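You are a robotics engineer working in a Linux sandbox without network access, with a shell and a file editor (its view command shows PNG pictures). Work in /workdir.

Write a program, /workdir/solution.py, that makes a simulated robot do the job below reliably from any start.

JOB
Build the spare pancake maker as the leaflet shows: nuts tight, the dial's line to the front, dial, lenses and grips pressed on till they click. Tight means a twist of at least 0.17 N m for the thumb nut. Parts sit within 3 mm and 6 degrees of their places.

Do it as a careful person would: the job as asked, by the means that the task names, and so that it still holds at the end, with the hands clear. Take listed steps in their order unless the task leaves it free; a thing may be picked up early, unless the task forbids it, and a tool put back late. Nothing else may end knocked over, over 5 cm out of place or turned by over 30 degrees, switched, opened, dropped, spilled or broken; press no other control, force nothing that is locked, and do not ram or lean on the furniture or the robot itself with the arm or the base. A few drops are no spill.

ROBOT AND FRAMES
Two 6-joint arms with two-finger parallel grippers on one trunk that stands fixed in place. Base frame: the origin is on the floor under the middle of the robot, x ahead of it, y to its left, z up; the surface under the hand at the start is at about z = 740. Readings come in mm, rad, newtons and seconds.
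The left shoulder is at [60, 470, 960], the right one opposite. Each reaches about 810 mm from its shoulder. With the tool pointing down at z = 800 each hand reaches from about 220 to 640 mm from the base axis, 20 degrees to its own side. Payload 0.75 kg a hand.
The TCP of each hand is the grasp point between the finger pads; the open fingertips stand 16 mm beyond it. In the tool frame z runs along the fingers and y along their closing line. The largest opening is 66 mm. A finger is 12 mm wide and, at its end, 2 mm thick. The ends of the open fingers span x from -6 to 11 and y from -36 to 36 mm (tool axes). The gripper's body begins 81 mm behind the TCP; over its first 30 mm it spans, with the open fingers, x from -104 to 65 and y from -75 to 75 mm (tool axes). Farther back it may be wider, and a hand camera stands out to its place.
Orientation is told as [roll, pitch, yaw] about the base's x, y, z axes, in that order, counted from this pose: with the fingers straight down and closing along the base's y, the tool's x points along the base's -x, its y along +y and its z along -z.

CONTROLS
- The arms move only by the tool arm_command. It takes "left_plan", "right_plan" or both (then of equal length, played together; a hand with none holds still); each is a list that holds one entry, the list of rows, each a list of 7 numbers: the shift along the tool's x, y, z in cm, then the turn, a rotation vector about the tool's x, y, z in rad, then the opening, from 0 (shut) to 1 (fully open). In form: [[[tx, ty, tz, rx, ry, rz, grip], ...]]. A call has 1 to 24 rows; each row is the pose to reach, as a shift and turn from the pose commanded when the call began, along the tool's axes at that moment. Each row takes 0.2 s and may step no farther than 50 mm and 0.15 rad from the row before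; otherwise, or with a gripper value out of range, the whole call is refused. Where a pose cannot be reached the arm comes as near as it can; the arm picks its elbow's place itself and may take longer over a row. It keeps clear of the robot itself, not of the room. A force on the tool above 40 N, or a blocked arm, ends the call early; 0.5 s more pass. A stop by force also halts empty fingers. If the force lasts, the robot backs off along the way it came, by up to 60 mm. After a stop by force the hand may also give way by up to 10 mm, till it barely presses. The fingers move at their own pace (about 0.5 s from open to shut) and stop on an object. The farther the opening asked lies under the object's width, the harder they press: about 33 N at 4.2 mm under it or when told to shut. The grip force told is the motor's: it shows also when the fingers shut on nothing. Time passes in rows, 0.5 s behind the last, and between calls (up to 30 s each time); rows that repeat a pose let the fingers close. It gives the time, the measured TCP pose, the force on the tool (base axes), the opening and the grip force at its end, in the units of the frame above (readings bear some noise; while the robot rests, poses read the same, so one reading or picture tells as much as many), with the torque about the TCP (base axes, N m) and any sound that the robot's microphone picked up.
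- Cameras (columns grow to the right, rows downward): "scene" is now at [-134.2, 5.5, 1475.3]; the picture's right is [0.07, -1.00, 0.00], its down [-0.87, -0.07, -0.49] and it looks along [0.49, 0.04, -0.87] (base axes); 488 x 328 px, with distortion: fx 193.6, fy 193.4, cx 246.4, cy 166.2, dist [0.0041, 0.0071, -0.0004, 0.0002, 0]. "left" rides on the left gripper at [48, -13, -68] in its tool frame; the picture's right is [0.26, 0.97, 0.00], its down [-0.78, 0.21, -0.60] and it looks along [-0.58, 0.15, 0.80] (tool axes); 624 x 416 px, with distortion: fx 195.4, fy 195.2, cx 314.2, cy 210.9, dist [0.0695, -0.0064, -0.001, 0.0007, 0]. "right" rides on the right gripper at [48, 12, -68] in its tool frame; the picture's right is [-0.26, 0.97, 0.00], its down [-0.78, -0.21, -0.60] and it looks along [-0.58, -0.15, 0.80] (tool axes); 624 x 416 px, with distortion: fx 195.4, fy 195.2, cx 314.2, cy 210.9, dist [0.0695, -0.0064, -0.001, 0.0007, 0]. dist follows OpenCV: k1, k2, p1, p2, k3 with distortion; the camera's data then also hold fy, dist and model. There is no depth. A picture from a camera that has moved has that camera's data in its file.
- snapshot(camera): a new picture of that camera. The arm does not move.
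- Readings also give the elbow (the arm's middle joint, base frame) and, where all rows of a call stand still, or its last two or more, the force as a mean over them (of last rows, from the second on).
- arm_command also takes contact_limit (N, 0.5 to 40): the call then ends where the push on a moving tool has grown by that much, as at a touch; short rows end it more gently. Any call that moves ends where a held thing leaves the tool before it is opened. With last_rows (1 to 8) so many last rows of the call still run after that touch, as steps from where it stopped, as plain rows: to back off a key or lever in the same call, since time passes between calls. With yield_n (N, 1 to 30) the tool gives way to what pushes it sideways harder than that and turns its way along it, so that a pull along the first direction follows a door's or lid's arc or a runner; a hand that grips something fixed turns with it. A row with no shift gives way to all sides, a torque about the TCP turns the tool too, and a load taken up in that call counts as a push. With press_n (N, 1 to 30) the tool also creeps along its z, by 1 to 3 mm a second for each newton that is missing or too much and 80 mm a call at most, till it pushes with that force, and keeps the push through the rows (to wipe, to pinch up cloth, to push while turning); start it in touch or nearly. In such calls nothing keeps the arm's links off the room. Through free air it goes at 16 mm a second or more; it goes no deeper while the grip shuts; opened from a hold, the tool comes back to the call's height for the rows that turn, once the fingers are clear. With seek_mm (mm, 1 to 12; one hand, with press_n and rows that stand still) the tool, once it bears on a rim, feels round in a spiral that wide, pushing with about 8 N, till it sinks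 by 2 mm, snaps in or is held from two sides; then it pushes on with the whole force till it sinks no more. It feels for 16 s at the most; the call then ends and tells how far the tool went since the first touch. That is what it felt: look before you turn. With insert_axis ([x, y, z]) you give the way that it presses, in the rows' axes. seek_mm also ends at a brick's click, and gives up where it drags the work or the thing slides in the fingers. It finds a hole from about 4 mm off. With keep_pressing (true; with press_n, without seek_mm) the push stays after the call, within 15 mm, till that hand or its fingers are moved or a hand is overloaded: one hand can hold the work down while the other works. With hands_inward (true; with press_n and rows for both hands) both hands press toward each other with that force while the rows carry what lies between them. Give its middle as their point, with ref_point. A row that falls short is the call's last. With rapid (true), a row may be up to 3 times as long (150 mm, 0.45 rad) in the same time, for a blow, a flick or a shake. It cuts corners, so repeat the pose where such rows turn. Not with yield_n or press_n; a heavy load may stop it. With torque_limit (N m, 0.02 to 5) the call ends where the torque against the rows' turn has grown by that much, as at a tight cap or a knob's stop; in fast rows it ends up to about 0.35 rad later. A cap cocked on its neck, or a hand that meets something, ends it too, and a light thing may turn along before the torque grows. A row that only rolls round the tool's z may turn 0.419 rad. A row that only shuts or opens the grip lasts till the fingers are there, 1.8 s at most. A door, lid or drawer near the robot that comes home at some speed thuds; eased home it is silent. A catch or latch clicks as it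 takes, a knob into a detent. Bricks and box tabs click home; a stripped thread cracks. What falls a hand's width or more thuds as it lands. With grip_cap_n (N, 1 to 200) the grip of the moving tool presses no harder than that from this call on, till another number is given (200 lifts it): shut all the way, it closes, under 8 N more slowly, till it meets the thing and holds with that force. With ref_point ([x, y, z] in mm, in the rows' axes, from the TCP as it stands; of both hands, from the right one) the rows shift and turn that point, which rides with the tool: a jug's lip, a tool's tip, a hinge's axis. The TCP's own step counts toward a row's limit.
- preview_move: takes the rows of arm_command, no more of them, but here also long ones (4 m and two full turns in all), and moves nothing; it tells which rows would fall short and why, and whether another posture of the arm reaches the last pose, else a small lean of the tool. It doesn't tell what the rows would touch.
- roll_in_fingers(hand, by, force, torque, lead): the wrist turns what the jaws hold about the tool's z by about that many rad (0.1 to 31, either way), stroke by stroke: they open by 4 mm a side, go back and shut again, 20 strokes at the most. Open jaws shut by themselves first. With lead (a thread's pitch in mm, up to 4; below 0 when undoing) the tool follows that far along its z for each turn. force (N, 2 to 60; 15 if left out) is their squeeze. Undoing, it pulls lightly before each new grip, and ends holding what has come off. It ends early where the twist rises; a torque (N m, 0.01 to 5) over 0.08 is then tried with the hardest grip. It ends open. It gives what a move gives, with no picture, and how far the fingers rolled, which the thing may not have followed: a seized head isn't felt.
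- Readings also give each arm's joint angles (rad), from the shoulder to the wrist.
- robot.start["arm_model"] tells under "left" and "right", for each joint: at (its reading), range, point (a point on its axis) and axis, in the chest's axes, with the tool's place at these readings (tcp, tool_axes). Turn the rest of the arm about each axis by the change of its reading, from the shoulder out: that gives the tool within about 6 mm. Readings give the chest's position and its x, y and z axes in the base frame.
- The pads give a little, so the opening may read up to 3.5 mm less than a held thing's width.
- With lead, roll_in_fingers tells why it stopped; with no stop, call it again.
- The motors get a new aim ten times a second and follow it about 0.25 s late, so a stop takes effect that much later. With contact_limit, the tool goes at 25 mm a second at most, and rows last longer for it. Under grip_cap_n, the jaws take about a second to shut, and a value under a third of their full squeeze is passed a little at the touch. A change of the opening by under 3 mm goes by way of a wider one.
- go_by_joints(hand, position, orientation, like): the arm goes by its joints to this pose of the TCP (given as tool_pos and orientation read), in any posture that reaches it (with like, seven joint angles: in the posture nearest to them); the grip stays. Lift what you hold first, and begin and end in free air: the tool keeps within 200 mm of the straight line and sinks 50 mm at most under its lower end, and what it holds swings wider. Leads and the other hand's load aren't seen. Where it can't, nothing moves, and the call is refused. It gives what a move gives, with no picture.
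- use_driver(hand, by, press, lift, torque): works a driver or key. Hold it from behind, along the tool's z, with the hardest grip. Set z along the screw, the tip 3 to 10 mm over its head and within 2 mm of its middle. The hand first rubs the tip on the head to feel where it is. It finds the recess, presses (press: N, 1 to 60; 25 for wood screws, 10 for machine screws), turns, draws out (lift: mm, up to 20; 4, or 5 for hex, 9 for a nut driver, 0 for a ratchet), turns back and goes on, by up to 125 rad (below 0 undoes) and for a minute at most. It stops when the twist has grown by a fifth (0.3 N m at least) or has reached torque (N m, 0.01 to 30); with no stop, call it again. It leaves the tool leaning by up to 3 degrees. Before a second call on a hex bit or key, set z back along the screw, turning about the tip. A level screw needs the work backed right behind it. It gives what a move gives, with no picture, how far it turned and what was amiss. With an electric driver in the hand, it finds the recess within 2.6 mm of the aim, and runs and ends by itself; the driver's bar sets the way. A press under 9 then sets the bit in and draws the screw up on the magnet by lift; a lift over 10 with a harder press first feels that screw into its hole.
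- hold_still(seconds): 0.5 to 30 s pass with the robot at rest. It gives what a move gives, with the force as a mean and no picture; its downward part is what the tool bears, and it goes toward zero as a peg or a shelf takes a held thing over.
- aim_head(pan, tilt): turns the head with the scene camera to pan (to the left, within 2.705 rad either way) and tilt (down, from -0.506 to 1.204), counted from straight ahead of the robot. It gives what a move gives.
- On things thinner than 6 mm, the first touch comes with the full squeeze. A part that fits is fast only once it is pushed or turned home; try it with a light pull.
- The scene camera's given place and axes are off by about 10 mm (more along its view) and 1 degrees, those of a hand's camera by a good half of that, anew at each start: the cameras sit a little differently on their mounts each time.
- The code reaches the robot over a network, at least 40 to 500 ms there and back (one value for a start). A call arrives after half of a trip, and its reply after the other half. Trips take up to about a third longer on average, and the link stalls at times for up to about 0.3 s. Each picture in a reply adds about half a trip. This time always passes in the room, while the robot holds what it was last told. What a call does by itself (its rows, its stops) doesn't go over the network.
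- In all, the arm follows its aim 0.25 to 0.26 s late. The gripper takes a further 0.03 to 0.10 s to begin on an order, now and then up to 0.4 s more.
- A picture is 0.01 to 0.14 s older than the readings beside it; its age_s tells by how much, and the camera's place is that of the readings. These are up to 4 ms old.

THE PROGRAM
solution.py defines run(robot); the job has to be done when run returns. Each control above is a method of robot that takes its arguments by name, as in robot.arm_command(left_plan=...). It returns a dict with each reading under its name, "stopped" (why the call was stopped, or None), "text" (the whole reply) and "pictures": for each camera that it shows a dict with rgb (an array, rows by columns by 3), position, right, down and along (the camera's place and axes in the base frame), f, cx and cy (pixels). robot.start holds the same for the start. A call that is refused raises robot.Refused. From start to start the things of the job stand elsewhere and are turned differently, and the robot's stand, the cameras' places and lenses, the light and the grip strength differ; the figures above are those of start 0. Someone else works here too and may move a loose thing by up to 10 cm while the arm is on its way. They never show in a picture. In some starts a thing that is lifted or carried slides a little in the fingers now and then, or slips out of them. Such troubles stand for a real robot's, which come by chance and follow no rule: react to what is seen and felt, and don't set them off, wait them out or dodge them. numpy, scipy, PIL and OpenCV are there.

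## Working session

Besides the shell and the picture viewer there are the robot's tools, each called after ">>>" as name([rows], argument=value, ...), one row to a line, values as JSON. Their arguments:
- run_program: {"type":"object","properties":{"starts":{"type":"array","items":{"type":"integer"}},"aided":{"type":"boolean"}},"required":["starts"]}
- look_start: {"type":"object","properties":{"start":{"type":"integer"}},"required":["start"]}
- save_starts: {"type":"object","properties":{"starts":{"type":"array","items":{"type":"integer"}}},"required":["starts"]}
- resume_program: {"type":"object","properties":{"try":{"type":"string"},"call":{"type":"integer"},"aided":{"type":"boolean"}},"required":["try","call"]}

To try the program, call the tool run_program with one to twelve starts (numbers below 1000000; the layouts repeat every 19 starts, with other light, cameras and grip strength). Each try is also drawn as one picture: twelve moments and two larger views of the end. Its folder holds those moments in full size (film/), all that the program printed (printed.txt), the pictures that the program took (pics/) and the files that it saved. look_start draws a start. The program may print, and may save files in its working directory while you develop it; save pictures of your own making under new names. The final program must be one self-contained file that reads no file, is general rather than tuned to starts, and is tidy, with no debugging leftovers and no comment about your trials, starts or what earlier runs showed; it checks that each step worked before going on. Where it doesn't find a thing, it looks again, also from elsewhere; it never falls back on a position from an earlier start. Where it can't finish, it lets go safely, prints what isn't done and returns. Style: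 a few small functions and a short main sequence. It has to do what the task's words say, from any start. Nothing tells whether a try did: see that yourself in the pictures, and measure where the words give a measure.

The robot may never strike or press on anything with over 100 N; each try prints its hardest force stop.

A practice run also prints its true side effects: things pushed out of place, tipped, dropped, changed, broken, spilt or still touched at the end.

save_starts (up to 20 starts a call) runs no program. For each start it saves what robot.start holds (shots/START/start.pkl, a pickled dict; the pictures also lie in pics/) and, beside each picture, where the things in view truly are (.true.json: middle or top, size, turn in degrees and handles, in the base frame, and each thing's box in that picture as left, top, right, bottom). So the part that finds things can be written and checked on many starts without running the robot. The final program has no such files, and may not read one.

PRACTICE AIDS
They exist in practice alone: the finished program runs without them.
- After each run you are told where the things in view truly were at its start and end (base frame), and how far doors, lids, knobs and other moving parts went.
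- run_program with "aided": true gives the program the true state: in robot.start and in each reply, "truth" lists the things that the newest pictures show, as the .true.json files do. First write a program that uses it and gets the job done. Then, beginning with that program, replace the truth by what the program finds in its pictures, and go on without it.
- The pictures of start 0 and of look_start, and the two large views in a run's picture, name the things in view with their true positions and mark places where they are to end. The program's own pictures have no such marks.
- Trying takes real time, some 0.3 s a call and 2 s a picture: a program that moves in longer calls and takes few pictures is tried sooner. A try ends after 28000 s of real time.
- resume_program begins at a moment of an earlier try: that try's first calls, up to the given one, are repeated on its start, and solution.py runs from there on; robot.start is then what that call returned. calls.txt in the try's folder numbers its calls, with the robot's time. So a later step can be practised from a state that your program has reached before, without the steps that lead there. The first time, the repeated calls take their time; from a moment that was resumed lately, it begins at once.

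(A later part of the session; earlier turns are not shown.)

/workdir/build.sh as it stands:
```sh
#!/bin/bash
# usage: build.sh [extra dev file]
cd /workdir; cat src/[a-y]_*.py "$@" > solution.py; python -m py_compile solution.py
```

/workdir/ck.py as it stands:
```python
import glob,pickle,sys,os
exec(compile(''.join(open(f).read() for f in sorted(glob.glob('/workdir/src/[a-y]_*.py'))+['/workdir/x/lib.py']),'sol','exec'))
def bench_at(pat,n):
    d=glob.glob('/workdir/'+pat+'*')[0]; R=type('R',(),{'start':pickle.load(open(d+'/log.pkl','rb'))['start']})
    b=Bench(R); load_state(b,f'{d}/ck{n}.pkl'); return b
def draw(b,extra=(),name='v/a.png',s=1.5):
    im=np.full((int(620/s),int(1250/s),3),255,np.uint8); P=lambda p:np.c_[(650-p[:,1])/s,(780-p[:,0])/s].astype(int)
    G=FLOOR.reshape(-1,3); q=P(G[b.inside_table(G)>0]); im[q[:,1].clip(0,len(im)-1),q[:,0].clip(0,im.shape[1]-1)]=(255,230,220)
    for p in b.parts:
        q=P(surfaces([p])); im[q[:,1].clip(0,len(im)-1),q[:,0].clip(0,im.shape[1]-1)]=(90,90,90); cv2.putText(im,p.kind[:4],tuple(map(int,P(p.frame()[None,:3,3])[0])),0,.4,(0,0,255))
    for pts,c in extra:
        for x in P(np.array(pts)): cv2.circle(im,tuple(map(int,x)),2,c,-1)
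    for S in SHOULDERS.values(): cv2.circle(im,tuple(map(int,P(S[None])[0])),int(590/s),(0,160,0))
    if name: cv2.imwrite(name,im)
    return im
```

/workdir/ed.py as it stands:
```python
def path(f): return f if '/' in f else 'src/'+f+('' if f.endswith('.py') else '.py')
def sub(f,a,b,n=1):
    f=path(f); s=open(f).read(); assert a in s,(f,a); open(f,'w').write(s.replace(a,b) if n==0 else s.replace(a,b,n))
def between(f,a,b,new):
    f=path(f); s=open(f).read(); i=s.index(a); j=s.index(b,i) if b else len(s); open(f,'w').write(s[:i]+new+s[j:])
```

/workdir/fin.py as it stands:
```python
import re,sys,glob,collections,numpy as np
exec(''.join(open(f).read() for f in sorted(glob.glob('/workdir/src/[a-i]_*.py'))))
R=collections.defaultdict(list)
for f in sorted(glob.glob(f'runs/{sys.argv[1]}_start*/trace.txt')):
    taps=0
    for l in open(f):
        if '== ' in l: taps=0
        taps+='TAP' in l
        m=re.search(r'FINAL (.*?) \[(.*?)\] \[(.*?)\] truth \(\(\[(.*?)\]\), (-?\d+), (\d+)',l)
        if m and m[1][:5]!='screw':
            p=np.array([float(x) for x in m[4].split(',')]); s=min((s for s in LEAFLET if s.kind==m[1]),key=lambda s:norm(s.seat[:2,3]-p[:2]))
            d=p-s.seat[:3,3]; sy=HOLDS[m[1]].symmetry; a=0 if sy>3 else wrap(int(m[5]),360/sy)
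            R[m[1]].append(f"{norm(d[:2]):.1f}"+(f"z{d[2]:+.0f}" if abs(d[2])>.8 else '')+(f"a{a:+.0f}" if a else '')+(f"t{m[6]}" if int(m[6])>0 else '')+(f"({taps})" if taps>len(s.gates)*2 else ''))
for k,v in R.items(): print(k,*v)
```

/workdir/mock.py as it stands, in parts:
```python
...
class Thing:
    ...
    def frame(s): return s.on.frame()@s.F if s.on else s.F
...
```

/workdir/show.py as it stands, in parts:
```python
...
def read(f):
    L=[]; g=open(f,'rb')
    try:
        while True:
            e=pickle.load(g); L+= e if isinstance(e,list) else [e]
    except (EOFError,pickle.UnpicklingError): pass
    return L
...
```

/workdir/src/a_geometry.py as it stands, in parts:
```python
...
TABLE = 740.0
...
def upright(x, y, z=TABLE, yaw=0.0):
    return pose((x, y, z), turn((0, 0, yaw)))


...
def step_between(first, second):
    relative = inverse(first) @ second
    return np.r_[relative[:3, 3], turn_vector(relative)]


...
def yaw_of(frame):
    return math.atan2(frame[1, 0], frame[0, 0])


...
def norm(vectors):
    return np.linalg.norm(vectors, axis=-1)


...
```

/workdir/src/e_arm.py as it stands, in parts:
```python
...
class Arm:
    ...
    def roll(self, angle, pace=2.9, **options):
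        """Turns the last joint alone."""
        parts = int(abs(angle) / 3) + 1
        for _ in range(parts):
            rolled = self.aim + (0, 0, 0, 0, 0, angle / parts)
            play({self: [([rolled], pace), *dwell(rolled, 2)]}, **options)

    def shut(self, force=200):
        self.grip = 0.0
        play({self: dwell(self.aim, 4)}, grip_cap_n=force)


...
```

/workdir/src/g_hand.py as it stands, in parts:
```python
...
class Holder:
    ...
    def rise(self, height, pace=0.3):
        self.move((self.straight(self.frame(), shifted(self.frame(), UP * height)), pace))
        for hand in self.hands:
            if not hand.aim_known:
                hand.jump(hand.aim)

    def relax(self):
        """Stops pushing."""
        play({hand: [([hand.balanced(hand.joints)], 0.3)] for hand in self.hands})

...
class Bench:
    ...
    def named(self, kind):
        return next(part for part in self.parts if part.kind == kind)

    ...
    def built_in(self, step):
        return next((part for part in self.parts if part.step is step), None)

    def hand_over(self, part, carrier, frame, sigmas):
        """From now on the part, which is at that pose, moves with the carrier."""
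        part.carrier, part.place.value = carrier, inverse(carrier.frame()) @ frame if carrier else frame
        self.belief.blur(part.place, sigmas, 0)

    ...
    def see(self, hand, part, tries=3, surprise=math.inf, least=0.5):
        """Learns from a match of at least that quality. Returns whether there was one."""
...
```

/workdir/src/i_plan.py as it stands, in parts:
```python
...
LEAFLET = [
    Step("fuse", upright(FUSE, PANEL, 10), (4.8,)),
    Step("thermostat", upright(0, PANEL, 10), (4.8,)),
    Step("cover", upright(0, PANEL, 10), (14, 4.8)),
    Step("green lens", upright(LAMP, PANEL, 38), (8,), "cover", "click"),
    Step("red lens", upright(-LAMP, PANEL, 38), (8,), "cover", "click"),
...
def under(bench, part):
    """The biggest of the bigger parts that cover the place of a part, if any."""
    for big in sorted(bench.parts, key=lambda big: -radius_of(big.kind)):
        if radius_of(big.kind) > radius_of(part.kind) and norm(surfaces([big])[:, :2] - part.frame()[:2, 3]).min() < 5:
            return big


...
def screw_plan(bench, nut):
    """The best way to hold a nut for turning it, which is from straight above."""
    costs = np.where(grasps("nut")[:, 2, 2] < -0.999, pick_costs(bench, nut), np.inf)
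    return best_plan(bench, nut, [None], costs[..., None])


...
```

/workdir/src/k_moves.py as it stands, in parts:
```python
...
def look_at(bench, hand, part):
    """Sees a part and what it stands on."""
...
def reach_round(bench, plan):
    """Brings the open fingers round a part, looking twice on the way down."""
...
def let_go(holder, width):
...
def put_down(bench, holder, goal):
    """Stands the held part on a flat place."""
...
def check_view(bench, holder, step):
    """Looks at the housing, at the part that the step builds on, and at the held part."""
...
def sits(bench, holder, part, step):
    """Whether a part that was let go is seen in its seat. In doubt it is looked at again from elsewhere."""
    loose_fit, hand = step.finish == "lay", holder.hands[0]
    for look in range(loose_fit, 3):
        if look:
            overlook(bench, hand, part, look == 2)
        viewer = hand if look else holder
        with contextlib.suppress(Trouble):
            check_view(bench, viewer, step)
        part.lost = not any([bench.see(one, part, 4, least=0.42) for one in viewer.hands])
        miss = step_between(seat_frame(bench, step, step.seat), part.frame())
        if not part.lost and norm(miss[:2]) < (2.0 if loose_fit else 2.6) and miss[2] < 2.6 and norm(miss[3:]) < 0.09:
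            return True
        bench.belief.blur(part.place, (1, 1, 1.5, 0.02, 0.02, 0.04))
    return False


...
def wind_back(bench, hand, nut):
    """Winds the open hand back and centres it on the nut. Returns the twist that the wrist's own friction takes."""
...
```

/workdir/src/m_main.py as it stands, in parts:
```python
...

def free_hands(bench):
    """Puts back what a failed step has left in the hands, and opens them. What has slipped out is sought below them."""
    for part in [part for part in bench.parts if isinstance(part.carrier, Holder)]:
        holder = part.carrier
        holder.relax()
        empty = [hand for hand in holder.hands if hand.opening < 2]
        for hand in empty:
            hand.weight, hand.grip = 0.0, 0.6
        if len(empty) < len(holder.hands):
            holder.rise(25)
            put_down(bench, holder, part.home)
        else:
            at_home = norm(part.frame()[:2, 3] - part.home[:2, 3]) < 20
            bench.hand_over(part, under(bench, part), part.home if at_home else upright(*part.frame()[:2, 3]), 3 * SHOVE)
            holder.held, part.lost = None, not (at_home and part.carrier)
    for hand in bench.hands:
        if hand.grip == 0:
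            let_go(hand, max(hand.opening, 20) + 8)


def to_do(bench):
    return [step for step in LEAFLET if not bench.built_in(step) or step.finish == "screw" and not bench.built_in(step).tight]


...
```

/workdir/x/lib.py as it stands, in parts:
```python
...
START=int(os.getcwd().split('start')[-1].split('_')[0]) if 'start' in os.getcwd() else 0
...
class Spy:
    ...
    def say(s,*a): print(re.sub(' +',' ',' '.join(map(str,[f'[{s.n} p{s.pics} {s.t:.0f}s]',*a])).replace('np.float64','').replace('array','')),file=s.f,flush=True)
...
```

```bash
cd /workdir; export OMP_NUM_THREADS=1; cat > x/e11.py <<'E'

def tweak(spy,G):
    if START not in (57,63,69): return
    wd=G['withdraw']; done=[]
    def wd2(b):
        if not to_do(b) and not done:
            done.append(1); nut=b.built_in(LEAFLET[13]); plan=screw_plan(b,nut); hand=plan.hand; spy.say('OVERTEST')
            reach_round(b,plan); wind_back(b,hand,nut); hand.shut()
            for k in range(25): hand.roll(0.04)
            let_go(hand,32); look_at(b,hand,nut); wind_back(b,hand,nut); hand.rise(40)
        wd(b)
    G['withdraw']=wd2
E
(timeout 570 python mock.py 3 slip:fuse move:cover slide:dial > /tmp/a.txt 2>&1 &) ; timeout 570 python mock.py 2 FIRST=6 slip:plate move:housing:3 slip:grip:100 > /tmp/b.txt 2>&1; sleep 15; cat /tmp/a.txt /tmp/b.txt
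```

```text
Setback: an arm halted: the held thing left the tool
moved housing [385.2 -18.  740. ]
Setback: the insulator does not sit right
CRASH SystemError('too many troubles')
2 ['FIRST=6', 'slip:plate', 'move:housing:3', 'slip:grip:100'] t 612 unused [['slip', 'plate']] not in: ['thermostat', 'fuse', 'cover', 'insulator', 'element', 'plate', 'dial', 'red lens', 'green lens', 'nut', 'grip', 'nut', 'grip'] nuts [0, 0] cpu 91 MB 260
```

```bash
cd /workdir; pgrep -fa "mock.py|t20.py"; cat /tmp/a.txt; f=$(ls -d mock/m_start2_FIRST=6_slip-plate*); grep -nE "(==|!!!!|FINAL|dragged|find_again)" $f/trace.txt | tail -16 | cut -c1-190
```

```text
Setback: an arm halted: the held thing left the tool
moved cover [367.6 381.1 740. ]
Setback: the cover is not where it was
The pancake maker is built.
3 ['slip:fuse', 'move:cover', 'slide:dial'] t 1213 unused [] not in: [] nuts [np.float64(0.21), np.float64(0.21)] cpu 162 MB 360
136:[84 p27 146s] == relay ('red lens', 'left', 4.2, ([357.2, 165.5, 740. ]), '->', ([490., 275., 740.]), 'lean', 0)
169:[102 p32 175s] == relay ('green lens', 'left', 4.6, ([299. , 120.6, 740. ]), '->', ([465., 325., 740.]), 'lean', 0)
199:[118 p37 200s] == relay ('grip', 'right', 6.3, ([ 458.7, -110.5, 740.3]), '->', ([ 415., -300., 740.]), 'lean', 0)
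222:[130 p40 218s] !!!! TROUBLE an arm halted: the held thing left the tool ['work', 'advance', 'clear_for', 'relay', 'put_down', 'travel', 'move', 'play']
237:[135 p41 226s] == relay ('grip', 'right', 3.3, ([ 458.7, -105.7, 740. ]), '->', ([ 415., -300., 740.]), 'lean', 0)
269:[153 p46 254s] == drag ('housing', 'right', 21.8, ([563.4, 43.4, 740.2]), '->', ([369.2, 33.6, 740. ]), 'lean', 0)
296:[173 p49 296s] dragged [368.6 32.6 740. ] -156.51823870677921 [369.2 33.6 740. ] -95.59150192778942 -156.51134153634982
298:[173 p49 296s] == fit_part ('shield', 'left', 2.8, ([610.8, 272. , 740.2]), '->', ([ 0., 0., 10.]), 'lean', 7)
348:[196 p55 335s] FINAL shield [ 0. -0. -0.] [ 0. -0. -0.2] truth (([ 0., 0., 10.]), 0, 0) wall 51 cpu 51
350:[196 p55 335s] == fit_part ('insulator', 'right', 2.1, ([ 435.6, -229.4, 740. ]), '->', ([ 0. , 45. , 12.7]), 'lean', 0)
399:[218 p61 371s] FINAL insulator [ 0. -0.1 -0.1] [-0. -0. 0.] truth (([ 0. , 45. , 12.7]), 10, 0) wall 55 cpu 55
401:[218 p61 371s] == fit_part ('insulator', 'right', 3.7, ([ 339. , -152.5, 739.9]), '->', ([-39. , -22.5, 12.7]), 'lean', 7)
466:[246 p69 420s] !!!! TROUBLE the insulator does not sit right ['work', 'advance', 'fit_part']
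472:[250 p70 430s] - find_again
474:[250 p70 430s] find_again False [417.9 2.6 740. ]
663:[333 p95 612s] !!!! TROUBLE not found: insulator ['work', 'search']
```

```bash
cd /workdir; f=$(ls -d mock/m_start2_FIRST=6_slip-plate*); n=$(grep -n "does not sit right" $f/trace.txt | head -1 | cut -d: -f1); sed -n "$((n-48)),$((n+14))p" $f/trace.txt | cut -c1-170
```

```text
[227 p64 386s] in hand [ 0.3 0. -0. 0.1 0. -0.1] 33
[227 p64 386s] - lower
[228 p64 392s] < arm_command [''] None
[229 p64 395s] < arm_command [''] None
[229 p64 395s] - check_view
[230 p65 395s] see insulator ok q=0.95 n=99 chi=0 [ 0. -0.1 -0.1] [ 0. 0. -0.]
[230 p65 395s] held [0.95, 0.95, 0.95] 
[230 p65 395s] see housing ok q=0.86 n=894 chi=3 [ 0.8 2.6 -0.9] [-0.1 0.2 -0. ]
[230 p65 395s] at [-39.3 -24.6 55.6] -75.0 0.3 truth (([-39.3, -24.6, 55.7]), 28, 0)
[231 p65 397s] < arm_command [''] None
[231 p65 397s] settle 1 [ 0.5 -2.1 -21.9] -> [ 0.5 0.8 -0.7] [-0. 0. 0.] bias [-0.8 -0.7 2. 0.1 -1. -0.5]
[231 p65 397s] - check_view
[232 p66 397s] see insulator ok q=0.99 n=99 chi=0 [ 0. -0. 0.] [-0. -0. -0.]
[232 p66 397s] held [0.99, 0.99, 0.99] 
[232 p66 397s] see housing ok q=0.88 n=649 chi=0 [ 0.1 0.3 -0.2] [-0. 0. 0.]
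[232 p66 397s] at [-38.2 -21.9 34.4] -75.1 0.1 truth (([-38.2, -21.9, 34.4]), 28, 0)
[233 p66 398s] < arm_command [''] None
[233 p66 398s] settle 1 [ 0.5 0.8 -1.2] -> [-0.1 0.1 0.1] [ 0. -0. 0.] bias [-0.8 -0.7 2. 0.1 -1. -0.5]
[234 p66 400s] < arm_command [''] None
[234 p66 400s] TAP [-0.1 1.4 4.5]
[235 p66 402s] < arm_command [''] None
[236 p66 404s] < arm_command [''] None
[237 p66 405s] < arm_command [''] None
[237 p66 405s] press 3 [-0.7 -3.4 0.1] h (([-36.4, -19.1, 12.7]), -75.0, 0.4) 33
[237 p66 405s] - let_go
[238 p66 407s] < arm_command [''] None
[239 p66 408s] < arm_command [''] None
[240 p66 410s] < arm_command [''] None
[240 p66 410s] - check_view
[241 p67 410s] see housing NO q=0.07 n=894 chi=11 [-2.3 1.9 -0. ] [ 0.1 0.1 -0.2]
[241 p67 410s] see housing NO q=0.09 n=909 chi=5 [-4. 2.9 0. ] [0. 0. 0.6]
[241 p67 410s] see housing NO q=0.10 n=832 chi=12 [ 1.5 20. -0.4] [ 0. 0. -5.4]
[241 p67 410s] see insulator NO q=0.23 n=125 chi=21 [ 24. -22. -0.4] [ 0.2 -0.2 8.2]
[241 p67 410s] - overlook
[242 p67 413s] < arm_command [''] None
[242 p67 413s] - check_view
[243 p68 413s] see housing NO q=0.14 n=1185 chi=18 [-15.6 20.4 -0.7] [0. 0. 6.1]
[243 p68 413s] see housing NO q=0.13 n=1180 chi=15 [-14.6 20. -0.1] [0. 0. 5.7]
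[243 p68 413s] see housing NO q=0.14 n=1174 chi=9 [-15.1 20. -0.2] [0. 0. 5.9]
[243 p68 413s] see insulator NO q=0.34 n=119 chi=8 [ 14.9 -24.4 0.5] [ 0.6 -0.1 7.4]
[243 p68 413s] - overlook
[244 p68 418s] < arm_command [''] None
[245 p68 420s] < arm_command [''] None
[245 p68 420s] - check_view
[246 p69 420s] see housing NO q=0.35 n=1813 chi=40 [-36.7 44.1 -0.5] [-0. 0.2 -4.6]
[246 p69 420s] see housing NO q=0.28 n=1866 chi=37 [-32.3 43.9 -0.4] [ 0. 0.1 11.4]
[246 p69 420s] see housing NO q=0.35 n=1813 chi=27 [-36.7 44.1 -0.5] [-0. 0.2 -4.6]
[246 p69 420s] see insulator NO q=0.19 n=125 chi=4 [-22.5 10.8 -0.5] [ 0.1 -0.5 -5.6]
[246 p69 420s] !!!! TROUBLE the insulator does not sit right ['work', 'advance', 'fit_part']
[246 p69 420s] truth []
[246 p69 420s] - park
[247 p69 422s] < arm_command [''] None
[248 p69 426s] < arm_command [''] None
[249 p69 430s] < arm_command [''] None
[250 p70 430s] - find_again
[250 p70 430s] see housing ok q=0.77 n=2043 chi=1 [3.5 4.5 0.8] [ 0.1 0. -1.5]
[250 p70 430s] find_again False [417.9 2.6 740. ]
[250 p70 430s] see element ok q=0.96 n=282 chi=1 [2.1 0.8 0.4] [ 0.1 0. -0.1]
[250 p70 430s] see cover ok q=0.94 n=482 chi=0 [-0.1 -0.8 -0.1] [-0. -0. -0.]
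[250 p70 430s] see thermostat ok q=0.88 n=155 chi=0 [ 0.6 -0.2 -0. ] [ 0. -0. 0.]
[250 p70 430s] see dial ok q=0.92 n=118 chi=0 [0.4 0.1 0. ] [-0. 0. -0.]
[251 p70 434s] < arm_command [''] None
[252 p71 434s] see housing ok q=0.81 n=1987 chi=0 [-1. 0.7 0.4] [ 0.1 0.1 -0. ]
```

```bash
cd /workdir; export OMP_NUM_THREADS=1; cat > p6.py <<'E'
from ed import *
between('k_moves','''        viewer = hand if look else holder''','''        miss = step_between(seat_frame''','''        viewer = hand if look else holder
        try:
            check_view(bench, viewer, step)
        except Trouble:
            continue
        part.lost = not any([bench.see(one, part, 4, least=0.42) for one in viewer.hands])
''')
between('m_main','def free_hands(bench):','def to_do(','''def has_fallen(bench, part):
    """A part that has slipped out where it was lifted, or over its seat, is expected there. Any other is lost."""
    here, site = part.frame(), bench.named("housing").frame()
    places = [part.home] + [site @ step.seat for step in to_do(bench) if step.kind == part.kind]
    levels = [place[2, 3] for place in places if norm(place[:2, 3] - here[:2, 3]) < 15]
    fallen = upright(*here[:2, 3], max(levels, default=TABLE), yaw_of(here))
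    bench.hand_over(part, under(bench, part), fallen, (3, 3, 2, 0.02, 0.02, 0.05))
    part.lost = not (levels and part.carrier)


def free_hands(bench):
    """Puts back what a failed step has left in the hands, and opens them."""
    for part in [part for part in bench.parts if isinstance(part.carrier, Holder)]:
        holder = part.carrier
        holder.relax()
        empty = [hand for hand in holder.hands if hand.opening < 2]
        for hand in empty:
            hand.weight, hand.grip = 0.0, 0.6
        if len(empty) < len(holder.hands):
            holder.rise(25)
            put_down(bench, holder, part.home)
        else:
            has_fallen(bench, part)
            holder.held = None
    for hand in bench.hands:
        if hand.grip == 0:
            let_go(hand, max(hand.opening, 20) + 8)


''')
E
python p6.py; (timeout 560 python mock.py 2 FIRST=6 slip:plate move:housing:3 slip:grip:100 > /tmp/a.txt 2>&1 &) ; timeout 560 python mock.py 0 FIRST=6 slip:shield slip:insulator slide:element > /tmp/b.txt 2>&1; sleep 10; cat /tmp/a.txt /tmp/b.txt
```

```text
Setback: an arm halted: the held thing left the tool
moved housing [385.2 -18.  740. ]
Setback: the insulator does not sit right
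Setback: the fingers missed the insulator
Setback: the fingers missed the insulator
Setback: the fingers missed the insulator
Setback: the fingers missed the insulator
CRASH SystemError('too many troubles')
2 ['FIRST=6', 'slip:plate', 'move:housing:3', 'slip:grip:100'] t 558 unused [['slip', 'plate']] not in: ['thermostat', 'fuse', 'cover', 'element', 'plate', 'dial', 'red lens', 'green lens', 'nut', 'grip', 'nut', 'grip'] nuts [0, 0] cpu 79 MB 260
Setback: an arm halted: the held thing left the tool
Setback: an arm halted: the held thing left the tool
The pancake maker is built.
0 ['FIRST=6', 'slip:shield', 'slip:insulator', 'slide:element'] t 1122 unused [] not in: ['thermostat', 'fuse', 'cover', 'dial', 'red lens', 'green lens'] nuts [np.float64(0.21), np.float64(0.21)] cpu 135 MB 353
```

```bash
cd /workdir; grep -c has_fallen src/m_main.py; rm -rf src_old10; cp -r src src_old10; ./build.sh x/lib.py x/e11.py; python -c "import ast;ast.parse(open('solution.py').read());print('ok')"; wc -l solution.py; pgrep -fa "mock.py|t20.py"; df -h /workdir | tail -1
```

```text
2
ok
2265 solution.py
/dev/vda        252G  6.1G   76G   8% /
```

>>> run_program(starts=[57,59,62,63,64,67,69,70,74,75], aided=true)

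```text
start 57: the program ran to its end; ended at 1810 s after 901 calls; force stops 0; side effects: none; picture: runs/027_start57/film.png
truly, at the start (base frame, mm): pancake maker housing middle [508.0, -20.0, 769.0], turned -80.0 degrees; thermostat middle [377.0, 189.0, 760.0], turned -145.0 degrees; heat fuse middle [557.0, 316.0, 748.0], turned -18.0 degrees; control cover middle [313.0, 360.0, 758.0], turned 109.0 degrees; heat shield middle [543.0, 201.0, 752.0], turned -102.0 degrees; insulator middle [463.0, -252.0, 753.0], turned 27.0 degrees; insulator middle [383.0, -213.0, 753.0], turned 105.0 degrees; insulator middle [309.0, -55.0, 753.0], turned 167.0 degrees; heating element middle [468.0, 440.0, 764.0], turned -107.0 degrees; hot plate middle [634.0, -366.0, 755.0], turned 96.0 degrees; heat dial middle [318.0, 266.0, 748.0], turned -73.0 degrees; red lens middle [422.0, 257.0, 748.0], turned -8.0 degrees; green lens middle [303.0, 167.0, 748.0], turned -110.0 degrees; thumb nut middle [322.0, 124.0, 747.0], turned 114.0 degrees; handle grip middle [404.0, -276.0, 757.0], turned -100.0 degrees; thumb nut middle [438.0, -196.0, 747.0], turned -64.0 degrees
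truly, at the end (base frame, mm): pancake maker housing middle [360.0, 88.0, 769.0], turned -144.0 degrees; control cover middle [304.0, 164.0, 768.0], turned -144.0 degrees; hot plate middle [378.0, 62.0, 797.0], turned 36.0 degrees; heat dial middle [304.0, 164.0, 787.0], turned -145.0 degrees; red lens middle [334.0, 185.0, 786.0], turned -31.0 degrees; green lens middle [275.0, 143.0, 786.0], turned -122.0 degrees; thumb nut middle [395.0, 169.0, 794.0], turned 88.0 degrees; handle grip middle [470.0, 128.0, 804.0], turned 89.0 degrees; thumb nut middle [361.0, -44.0, 794.0], turned -78.0 degrees; handle grip middle [287.0, -5.0, 804.0], turned -105.0 degrees; element rest middle [480.0, 436.0, 750.0], turned -107.0 degrees
Setback: the thermostat is not where it was
The pancake maker is built.

start 59: the program ran to its end; ended at 1611 s after 800 calls; force stops 0; side effects: none; picture: runs/027_start59/film.png
truly, at the start (base frame, mm): pancake maker housing middle [503.0, 19.0, 769.0], turned -98.0 degrees; thermostat middle [404.0, 236.0, 760.0], turned -22.0 degrees; heat fuse middle [400.0, 177.0, 748.0], turned 134.0 degrees; control cover middle [309.0, 294.0, 758.0], turned 56.0 degrees; heat shield middle [592.0, 241.0, 752.0], turned -83.0 degrees; insulator middle [354.0, -149.0, 753.0], turned 91.0 degrees; insulator middle [395.0, -252.0, 753.0], turned 145.0 degrees; insulator middle [409.0, -375.0, 753.0], turned 117.0 degrees; heating element middle [496.0, 428.0, 764.0], turned -64.0 degrees; hot plate middle [557.0, -281.0, 755.0], turned -92.0 degrees; heat dial middle [287.0, 205.0, 748.0], turned -91.0 degrees; red lens middle [334.0, 147.0, 748.0], turned -116.0 degrees; green lens middle [274.0, 105.0, 748.0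], turned -97.0 degrees; thumb nut middle [314.0, -2.0, 747.0], turned -62.0 degrees; handle grip middle [422.0, -133.0, 757.0], turned -59.0 degrees; thumb nut middle [335.0, -96.0, 747.0], turned 179.0 degrees
truly, at the end (base frame, mm): pancake maker housing middle [325.0, 88.0, 769.0], turned -151.0 degrees; control cover middle [279.0, 171.0, 768.0], turned -151.0 degrees; hot plate middle [341.0, 61.0, 797.0], turned -151.0 degrees; heat dial middle [279.0, 170.0, 787.0], turned -151.0 degrees; red lens middle [311.0, 189.0, 786.0], turned 146.0 degrees; thumb nut middle [370.0, 164.0, 794.0], turned -36.0 degrees; handle grip middle [439.0, 116.0, 804.0], turned 66.0 degrees; thumb nut middle [312.0, -44.0, 794.0], turned 129.0 degrees; handle grip middle [242.0, 6.0, 804.0], turned -120.0 degrees; element rest middle [507.0, 433.0, 750.0], turned -64.0 degrees
Setback: the thermostat is not where it was
The pancake maker is built.

start 62: the program ran to its end; ended at 2062 s after 1035 calls; force stops 0; side effects: none; picture: runs/027_start62/film.png
truly, at the start (base frame, mm): pancake maker housing middle [561.0, 49.0, 769.0], turned -98.0 degrees; thermostat middle [421.0, 249.0, 760.0], turned 152.0 degrees; heat fuse middle [364.0, 184.0, 748.0], turned -135.0 degrees; control cover middle [349.0, 392.0, 758.0], turned 123.0 degrees; heat shield middle [564.0, 269.0, 752.0], turned -83.0 degrees; insulator middle [357.0, -337.0, 753.0], turned 91.0 degrees; insulator middle [362.0, -261.0, 753.0], turned -5.0 degrees; insulator middle [436.0, -180.0, 753.0], turned -103.0 degrees; heating element middle [647.0, 446.0, 764.0], turned -88.0 degrees; hot plate middle [581.0, -228.0, 755.0], turned -92.0 degrees; heat dial middle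 [436.0, 399.0, 748.0], turned -139.0 degrees; red lens middle [320.0, 149.0, 748.0], turned -71.0 degrees; green lens middle [392.0, 108.0, 748.0], turned -69.0 degrees; thumb nut middle [344.0, 55.0, 747.0], turned 145.0 degrees; handle grip middle [340.0, -127.0, 757.0], turned -111.0 degrees; thumb nut middle [358.0, -26.0, 747.0], turned 23.0 degrees
truly, at the end (base frame, mm): pancake maker housing middle [359.0, 102.0, 769.0], turned -149.0 degrees; control cover middle [311.0, 183.0, 768.0], turned -149.0 degrees; hot plate middle [376.0, 74.0, 797.0], turned -149.0 degrees; heat dial middle [311.0, 182.0, 787.0], turned -148.0 degrees; red lens middle [342.0, 201.0, 786.0], turned -21.0 degrees; green lens middle [280.0, 164.0, 786.0], turned -68.0 degrees; thumb nut middle [402.0, 179.0, 794.0], turned -146.0 degrees; handle grip middle [279.0, 16.0, 804.0], turned -102.0 degrees; thumb nut middle [349.0, -30.0, 794.0], turned 79.0 degrees; handle grip middle [472.0, 133.0, 804.0], turned -169.0 degrees; element rest middle [660.0, 446.0, 750.0], turned -88.0 degrees
Setback: the nut is not where it was
Setback: the nut is not where it was
Setback: the housing is not where it was
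Setback: the housing is not where it was
Setback: the housing is not where it was
Setback: the housing is not where it was
The pancake maker is built.

start 63: the program ran to its end; ended at 1725 s after 896 calls; force stops 0; side effects: none; picture: runs/027_start63/film.png
truly, at the start (base frame, mm): pancake maker housing middle [520.0, 1.0, 769.0], turned -90.0 degrees; thermostat middle [478.0, 375.0, 760.0], turned 79.0 degrees; heat fuse middle [382.0, 276.0, 748.0], turned 9.0 degrees; control cover middle [369.0, 369.0, 758.0], turned 88.0 degrees; heat shield middle [673.0, 233.0, 752.0], turned 92.0 degrees; insulator middle [370.0, -345.0, 753.0], turned -172.0 degrees; insulator middle [484.0, -131.0, 753.0], turned -98.0 degrees; insulator middle [322.0, -72.0, 753.0], turned 145.0 degrees; heating element middle [602.0, 432.0, 764.0], turned -81.0 degrees; hot plate middle [551.0, -325.0, 755.0], turned 108.0 degrees; heat dial middle [404.0, 138.0, 748.0], turned -110.0 degrees; red lens middle [429.0, 244.0, 748.0], turned 43.0 degrees; green lens middle [471.0, 122.0, 748.0], turned -100.0 degrees; thumb nut middle [328.0, 40.0, 747.0], turned -106.0 degrees; handle grip middle [393.0, -132.0, 757.0], turned -89.0 degrees; thumb nut middle [324.0, -11.0, 747.0], turned -101.0 degrees
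truly, at the end (base frame, mm): pancake maker housing middle [378.0, 104.0, 769.0], turned -143.0 degrees; control cover middle [321.0, 179.0, 768.0], turned -143.0 degrees; hot plate middle [398.0, 79.0, 797.0], turned 37.0 degrees; heat dial middle [321.0, 178.0, 787.0], turned -142.0 degrees; red lens middle [349.0, 201.0, 786.0], turned -153.0 degrees; green lens middle [292.0, 157.0, 786.0], turned -123.0 degrees; thumb nut middle [412.0, 186.0, 794.0], turned 164.0 degrees; handle grip middle [488.0, 147.0, 804.0], turned -139.0 degrees; thumb nut middle [383.0, -28.0, 794.0], turned -156.0 degrees; handle grip middle [308.0, 11.0, 804.0], turned -84.0 degrees; element rest middle [614.0, 434.0, 750.0], turned -81.0 degrees
The pancake maker is built.

start 64: the program ran to its end; ended at 1677 s after 901 calls; force stops 0; side effects: none; picture: runs/027_start64/film.png
truly, at the start (base frame, mm): pancake maker housing middle [500.0, -20.0, 769.0], turned -94.0 degrees; thermostat middle [383.0, 242.0, 760.0], turned 162.0 degrees; heat fuse middle [366.0, 116.0, 748.0], turned -175.0 degrees; control cover middle [310.0, 353.0, 758.0], turned -93.0 degrees; heat shield middle [581.0, 225.0, 752.0], turned 64.0 degrees; insulator middle [321.0, -283.0, 753.0], turned 85.0 degrees; insulator middle [633.0, -172.0, 753.0], turned 162.0 degrees; insulator middle [378.0, -396.0, 753.0], turned 148.0 degrees; heating element middle [500.0, 413.0, 764.0], turned -93.0 degrees; hot plate middle [557.0, -320.0, 755.0], turned 5.0 degrees; heat dial middle [307.0, 206.0, 748.0], turned 135.0 degrees; red lens middle [272.0, 137.0, 748.0], turned 113.0 degrees; green lens middle [393.0, 175.0, 748.0], turned 4.0 degrees; thumb nut middle [331.0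, 27.0, 747.0], turned -71.0 degrees; handle grip middle [272.0, -89.0, 757.0], turned -96.0 degrees; thumb nut middle [294.0, -38.0, 747.0], turned 64.0 degrees
truly, at the end (base frame, mm): pancake maker housing middle [361.0, 70.0, 769.0], turned -132.0 degrees; control cover middle [291.0, 133.0, 768.0], turned -132.0 degrees; hot plate middle [385.0, 50.0, 797.0], turned 48.0 degrees; heat dial middle [291.0, 133.0, 787.0], turned -131.0 degrees; red lens middle [315.0, 160.0, 786.0], turned -30.0 degrees; green lens middle [267.0, 106.0, 786.0], turned 95.0 degrees; thumb nut middle [379.0, 157.0, 794.0], turned -51.0 degrees; handle grip middle [310.0, -35.0, 804.0], turned -78.0 degrees; thumb nut middle [390.0, -59.0, 794.0], turned 48.0 degrees; handle grip middle [460.0, 134.0, 804.0], turned 9.0 degrees; element rest middle [512.0, 413.0, 750.0], turned -93.0 degrees
The pancake maker is built.

start 67: the program ran to its end; ended at 1587 s after 850 calls; force stops 0; side effects: none; picture: runs/027_start67/film.png
truly, at the start (base frame, mm): pancake maker housing middle [465.0, 36.0, 769.0], turned -91.0 degrees; thermostat middle [389.0, 189.0, 760.0], turned -20.0 degrees; heat fuse middle [417.0, 384.0, 748.0], turned 9.0 degrees; control cover middle [330.0, 290.0, 758.0], turned 159.0 degrees; heat shield middle [537.0, 257.0, 752.0], turned -94.0 degrees; insulator middle [370.0, -132.0, 753.0], turned 66.0 degrees; insulator middle [582.0, -108.0, 753.0], turned 74.0 degrees; insulator middle [505.0, -167.0, 753.0], turned -90.0 degrees; heating element middle [538.0, 441.0, 764.0], turned -104.0 degrees; hot plate middle [542.0, -364.0, 755.0], turned -74.0 degrees; heat dial middle [329.0, 176.0, 748.0], turned 178.0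 degrees; red lens middle [278.0, 152.0, 748.0], turned -95.0 degrees; green lens middle [284.0, 84.0, 748.0], turned -128.0 degrees; thumb nut middle [298.0, 25.0, 747.0], turned 165.0 degrees; handle grip middle [370.0, -207.0, 757.0], turned -60.0 degrees; thumb nut middle [295.0, -98.0, 747.0], turned 57.0 degrees
truly, at the end (base frame, mm): pancake maker housing middle [353.0, 33.0, 769.0], turned -112.0 degrees; control cover middle [266.0, 68.0, 768.0], turned -112.0 degrees; hot plate middle [382.0, 20.0, 797.0], turned -112.0 degrees; heat dial middle [266.0, 68.0, 787.0], turned -112.0 degrees; red lens middle [280.0, 102.0, 786.0], turned 148.0 degrees; green lens middle [252.0, 35.0, 786.0], turned -153.0 degrees; thumb nut middle [341.0, 121.0, 794.0], turned 98.0 degrees; handle grip middle [425.0, 125.0, 804.0], turned -14.0 degrees; thumb nut middle [424.0, -79.0, 794.0], turned 1.0 degrees; handle grip middle [339.0, -84.0, 804.0], turned -110.0 degrees; element rest middle [550.0, 438.0, 750.0], turned -104.0 degrees
Setback: the cover is not where it was
The pancake maker is built.

start 69: the program ran to its end; ended at 1577 s after 855 calls; force stops 0; side effects: none; picture: runs/027_start69/film.png
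truly, at the start (base frame, mm): pancake maker housing middle [491.0, 96.0, 769.0], turned -91.0 degrees; thermostat middle [326.0, 547.0, 760.0], turned 46.0 degrees; heat fuse middle [404.0, 521.0, 748.0], turned -164.0 degrees; control cover middle [329.0, 370.0, 758.0], turned -99.0 degrees; heat shield middle [535.0, 344.0, 752.0], turned -95.0 degrees; insulator middle [277.0, 100.0, 753.0], turned -166.0 degrees; insulator middle [414.0, -220.0, 753.0], turned -62.0 degrees; insulator middle [392.0, -59.0, 753.0], turned 141.0 degrees; heating element middle [546.0, 536.0, 764.0], turned -58.0 degrees; hot plate middle [653.0, -224.0, 755.0], turned 168.0 degrees; heat dial middle [416.0, 254.0, 748.0], turned -169.0 degrees; red lens middle [334.0, 223.0, 748.0], turned -103.0 degrees; green lens middle [295.0, 212.0, 748.0], turned 115.0 degrees; thumb nut middle [332.0, 90.0, 747.0], turned -86.0 degrees; handle grip middle [405.0, -122.0, 757.0], turned -74.0 degrees; thumb nut middle [275.0, 32.0, 747.0], turned -77.0 degrees
truly, at the end (base frame, mm): pancake maker housing middle [396.0, 215.0, 769.0], turned -152.0 degrees; control cover middle [353.0, 298.0, 768.0], turned -152.0 degrees; hot plate middle [411.0, 188.0, 797.0], turned 28.0 degrees; heat dial middle [352.0, 299.0, 787.0], turned -153.0 degrees; red lens middle [384.0, 315.0, 786.0], turned -113.0 degrees; green lens middle [321.0, 282.0, 786.0], turned -20.0 degrees; thumb nut middle [379.0, 84.0, 794.0], turned -178.0 degrees; handle grip middle [311.0, 135.0, 804.0], turned 137.0 degrees; thumb nut middle [443.0, 290.0, 794.0], turned 127.0 degrees; handle grip middle [511.0, 241.0, 804.0], turned 157.0 degrees; element rest middle [557.0, 542.0, 750.0], turned -58.0 degrees
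Setback: the housing is not where it was
Setback: the housing is not where it was
The pancake maker is built.

start 70: the program ran to its end; ended at 2123 s after 921 calls; force stops 0; side effects: none; picture: runs/027_start70/film.png
truly, at the start (base frame, mm): pancake maker housing middle [514.0, 25.0, 769.0], turned -90.0 degrees; thermostat middle [385.0, 172.0, 760.0], turned -105.0 degrees; heat fuse middle [372.0, 299.0, 748.0], turned 137.0 degrees; control cover middle [346.0, 396.0, 758.0], turned -91.0 degrees; heat shield middle [555.0, 249.0, 752.0], turned -82.0 degrees; insulator middle [339.0, -316.0, 753.0], turned 92.0 degrees; insulator middle [262.0, -244.0, 753.0], turned 11.0 degrees; insulator middle [279.0, -308.0, 753.0], turned -151.0 degrees; heating element middle [582.0, 443.0, 764.0], turned -68.0 degrees; hot plate middle [495.0, -289.0, 755.0], turned -87.0 degrees; heat dial middle [309.0, 289.0, 748.0], turned -107.0 degrees; red lens middle [307.0, 79.0, 748.0], turned 14.0 degrees; green lens middle [337.0, 22.0, 748.0], turned -63.0 degrees; thumb nut middle [321.0, -43.0, 747.0], turned -71.0 degrees; handle grip middle [278.0, -191.0, 757.0], turned -87.0 degrees; thumb nut middle [309.0, -120.0, 747.0], turned 114.0 degrees
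truly, at the end (base frame, mm): pancake maker housing middle [341.0, 106.0, 769.0], turned -157.0 degrees; control cover middle [304.0, 193.0, 768.0], turned -157.0 degrees; hot plate middle [353.0, 76.0, 797.0], turned -157.0 degrees; heat dial middle [303.0, 192.0, 787.0], turned -157.0 degrees; red lens middle [338.0, 207.0, 786.0], turned -90.0 degrees; green lens middle [271.0, 179.0, 786.0], turned -132.0 degrees; thumb nut middle [394.0, 177.0, 794.0], turned 107.0 degrees; handle grip middle [249.0, 32.0, 804.0], turned -53.0 degrees; thumb nut middle [313.0, -24.0, 794.0], turned 74.0 degrees; handle grip middle [457.0, 121.0, 804.0], turned 122.0 degrees; element rest middle [593.0, 447.0, 750.0], turned -68.0 degrees
Setback: the housing is not where it was
Setback: the housing is not where it was
Setback: the housing is not where it was
The pancake maker is built.

start 74: the program ran to its end; ended at 1763 s after 817 calls; force stops 0; side effects: none; picture: runs/027_start74/film.png
truly, at the start (base frame, mm): pancake maker housing middle [553.0, 52.0, 769.0], turned -105.0 degrees; thermostat middle [425.0, 420.0, 760.0], turned 165.0 degrees; heat fuse middle [441.0, 220.0, 748.0], turned -37.0 degrees; control cover middle [334.0, 366.0, 758.0], turned -108.0 degrees; heat shield middle [595.0, 287.0, 752.0], turned -97.0 degrees; insulator middle [326.0, -35.0, 753.0], turned 110.0 degrees; insulator middle [438.0, -246.0, 753.0], turned -10.0 degrees; insulator middle [361.0, -337.0, 753.0], turned -168.0 degrees; heating element middle [592.0, 479.0, 764.0], turned -111.0 degrees; hot plate middle [599.0, -221.0, 755.0], turned -88.0 degrees; heat dial middle [436.0, 317.0, 748.0], turned 9.0 degrees; red lens middle [487.0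, 288.0, 748.0], turned -126.0 degrees; green lens middle [362.0, 77.0, 748.0], turned -100.0 degrees; thumb nut middle [367.0, 35.0, 747.0], turned -159.0 degrees; handle grip middle [370.0, -110.0, 757.0], turned -92.0 degrees; thumb nut middle [420.0, -174.0, 747.0], turned -115.0 degrees
truly, at the end (base frame, mm): pancake maker housing middle [376.0, 187.0, 769.0], turned -158.0 degrees; control cover middle [341.0, 274.0, 768.0], turned -158.0 degrees; hot plate middle [388.0, 158.0, 797.0], turned -158.0 degrees; heat dial middle [341.0, 274.0, 787.0], turned -158.0 degrees; red lens middle [375.0, 287.0, 786.0], turned 106.0 degrees; green lens middle [308.0, 260.0, 786.0], turned 73.0 degrees; thumb nut middle [431.0, 257.0, 794.0], turned 110.0 degrees; handle grip middle [492.0, 200.0, 804.0], turned -89.0 degrees; thumb nut middle [346.0, 58.0, 794.0], turned -9.0 degrees; handle grip middle [283.0, 115.0, 804.0], turned 92.0 degrees; element rest middle [604.0, 475.0, 750.0], turned -111.0 degrees
The pancake maker is built.

start 75: the program ran to its end; ended at 1649 s after 830 calls; force stops 0; side effects: none; picture: runs/027_start75/film.png
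truly, at the start (base frame, mm): pancake maker housing middle [513.0, 17.0, 769.0], turned -89.0 degrees; thermostat middle [415.0, 171.0, 760.0], turned -8.0 degrees; control cover middle [308.0, 221.0, 758.0], turned -95.0 degrees; heat shield middle [583.0, 214.0, 752.0], turned -98.0 degrees; insulator middle [285.0, -50.0, 753.0], turned 2.0 degrees; insulator middle [372.0, -208.0, 753.0], turned 13.0 degrees; insulator middle [303.0, -296.0, 753.0], turned -32.0 degrees; heating element middle [547.0, 394.0, 764.0], turned -96.0 degrees; hot plate middle [539.0, -285.0, 755.0], turned -95.0 degrees; heat dial middle [355.0, 324.0, 748.0], turned -86.0 degrees; red lens middle [270.0, 87.0, 748.0], turned -159.0 degrees; green lens middle [321.0, 128.0, 748.0], turned -115.0 degrees; thumb nut middle [301.0, 2.0, 747.0], turned 31.0 degrees; handle grip middle [374.0, -143.0, 757.0], turned 104.0 degrees; thumb nut middle [355.0, 8.0, 747.0], turned -90.0 degrees; handle grip middle [422.0, -113.0, 757.0], turned -96.0 degrees
truly, at the end (base frame, mm): pancake maker housing middle [367.0, 113.0, 769.0], turned -142.0 degrees; control cover middle [309.0, 187.0, 768.0], turned -142.0 degrees; hot plate middle [387.0, 87.0, 797.0], turned -142.0 degrees; heat dial middle [309.0, 186.0, 787.0], turned -142.0 degrees; red lens middle [338.0, 209.0, 786.0], turned -108.0 degrees; green lens middle [281.0, 164.0, 786.0], turned 42.0 degrees; thumb nut middle [374.0, -20.0, 794.0], turned -3.0 degrees; handle grip middle [297.0, 17.0, 804.0], turned 99.0 degrees; thumb nut middle [400.0, 195.0, 794.0], turned 108.0 degrees; handle grip middle [476.0, 156.0, 804.0], turned 149.0 degrees; element rest middle [560.0, 393.0, 750.0], turned -96.0 degrees
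Setback: the fuse is not where it was
Setback: the housing is not where it was
The pancake maker is built.
```

```bash
cd /workdir; export OMP_NUM_THREADS=1; python fin.py 027 | cut -c1-260; grep -H "TROUBLE" runs/027_*/trace.txt | sed 's/runs.027_start//; s/.trace.txt//' | cut -c1-200; grep -il crack runs/027_*/trace.txt; ls runs/027_start57
```

```text
fuse 1.0a+1 0.7 1.3a-1 0.0 0.8 0.7 0.7 1.0 1.0a+1 0.8
thermostat 0.8a-1 0.5 0.8a-1 0.5 0.7 0.6 0.6 1.1 0.6a+1 1.2a+1
cover 0.4 0.9 1.3 1.0 1.4 0.4 1.6 1.4 0.4 1.0
green lens 0.8z+12t1 1.1z+11 0.6z+12t1 1.4z+11t1 0.8z+10 0.8z+11 0.8z+10t1 2.2z+11 2.4z+9 1.4z+13t1
red lens 0.3z+12 0.3z+11 1.0z+12 2.0z+11t1 0.9z+11 0.6z+10 0.7z+12t1 2.0z+10t1 1.8z+12 1.0z+11
dial 1.8z+14t1 0.9z+14t1 2.2z+14a+1 0.0z+14a+1t1 1.3z+13a+2 0.6z+15t1 2.4z+14a-1t1 1.4z+14t1 1.1z+14 2.0z+14t1
shield 0.6a+1 0.7 1.6 0.4 0.5a-1 0.4 0.4 1.3 0.8 0.9
insulator 0.8 1.4 0.5 0.6 0.6 0.7 0.4 0.9 0.5(3) 1.1 1.0 1.1 1.5 0.2 0.4 1.2 0.7 0.3 1.1 2.0 0.5 1.1 1.5 1.3 0.1 0.8 1.3 0.6 0.2 0.6
element 1.1 0.9 0.3a-1 1.3a+1 0.7 0.9 1.0a+1 1.5a+1 0.6 0.9
plate 0.7 0.7 0.6 0.4a-1(3) 0.7(3) 0.6(3) 0.4z-1t1 1.0 0.7 1.4(3)
nut 0.1 0.7 1.1 1.4 0.3 2.2 0.7(3) 0.3 0.7(7) 0.4 1.2 1.0 1.1 1.4(3) 0.9 0.7 1.0 1.7 0.6 0.4
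grip 0.6z+28t1 0.6 0.3z+29t1 1.2z+28t1 270.9z-47 0.7z+30 1.8z+28 2.1z+30t1 1.4z+28 0.7z+28t1 1.1z+28t1 1.1 410.2z-47 1.9z+30 225.1z-47 2.1z+29 2.1z+29 1.2 0.4z+29 2.0z+28
57:[141 p37 301s] !!!! TROUBLE the thermostat is not where it was ['work', 'advance', 'fit_part', 'pick', 'grasp', 'reach_round', 'look_at', 'track']
59:[56 p19 135s] !!!! TROUBLE the thermostat is not where it was ['work', 'advance', 'fit_part', 'pick', 'grasp', 'reach_round', 'look_at', 'track']
62:[138 p36 287s] !!!! TROUBLE the nut is not where it was ['work', 'advance', 'clear_for', 'relay', 'put_down', 'track']
62:[164 p42 340s] !!!! TROUBLE the nut is not where it was ['work', 'advance', 'clear_for', 'relay', 'put_down', 'track']
62:[270 p65 538s] !!!! TROUBLE the housing is not where it was ['work', 'advance', 'fit_part', 'lower', 'check_view', 'track']
62:[319 p78 626s] !!!! TROUBLE the housing is not where it was ['work', 'advance', 'fit_part', 'lower', 'check_view', 'track']
62:[680 p159 1308s] !!!! TROUBLE the housing is not where it was ['work', 'advance', 'fit_part', 'lower', 'check_view', 'track']
62:[723 p170 1395s] !!!! TROUBLE the housing is not where it was ['work', 'advance', 'screw_down', 'reach_round', 'look_at', 'track']
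67:[78 p25 166s] !!!! TROUBLE the cover is not where it was ['work', 'advance', 'fit_part', 'pick', 'grasp', 'reach_round', 'look_at', 'track']
69:[235 p55 428s] !!!! TROUBLE the housing is not where it was ['work', 'advance', 'drag', 'track']
69:[532 p124 962s] !!!! TROUBLE the housing is not where it was ['work', 'advance', 'screw_down', 'wind_back', 'look_at', 'track']
70:[504 p114 1126s] !!!! TROUBLE the housing is not where it was ['work', 'advance', 'fit_part', 'lower', 'check_view', 'track']
70:[533 p121 1193s] !!!! TROUBLE the housing is not where it was ['work', 'advance', 'fit_part', 'lower', 'check_view', 'track']
70:[558 p128 1251s] !!!! TROUBLE the housing is not where it was ['work', 'advance', 'fit_part', 'lower', 'check_view', 'track']
75:[34 p13 95s] !!!! TROUBLE the fuse is not where it was ['work', 'advance', 'fit_part', 'pick', 'grasp', 'reach_round', 'look_at', 'track']
75:[757 p156 1500s] !!!! TROUBLE the housing is not where it was ['work', 'advance', 'fit_part', 'lower', 'check_view', 'track']
calls.txt
ck114.pkl
ck139.pkl
ck143.pkl
ck166.pkl
ck198.pkl
ck221.pkl
ck241.pkl
ck263.pkl
ck289.pkl
ck30.pkl
ck316.pkl
ck336.pkl
ck366.pkl
ck401.pkl
ck430.pkl
ck490.pkl
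ck538.pkl
ck563.pkl
ck668.pkl
ck696.pkl
ck792.pkl
ck819.pkl
film
film.png
log.pkl
pics
printed.txt
solution.py
trace.txt
```

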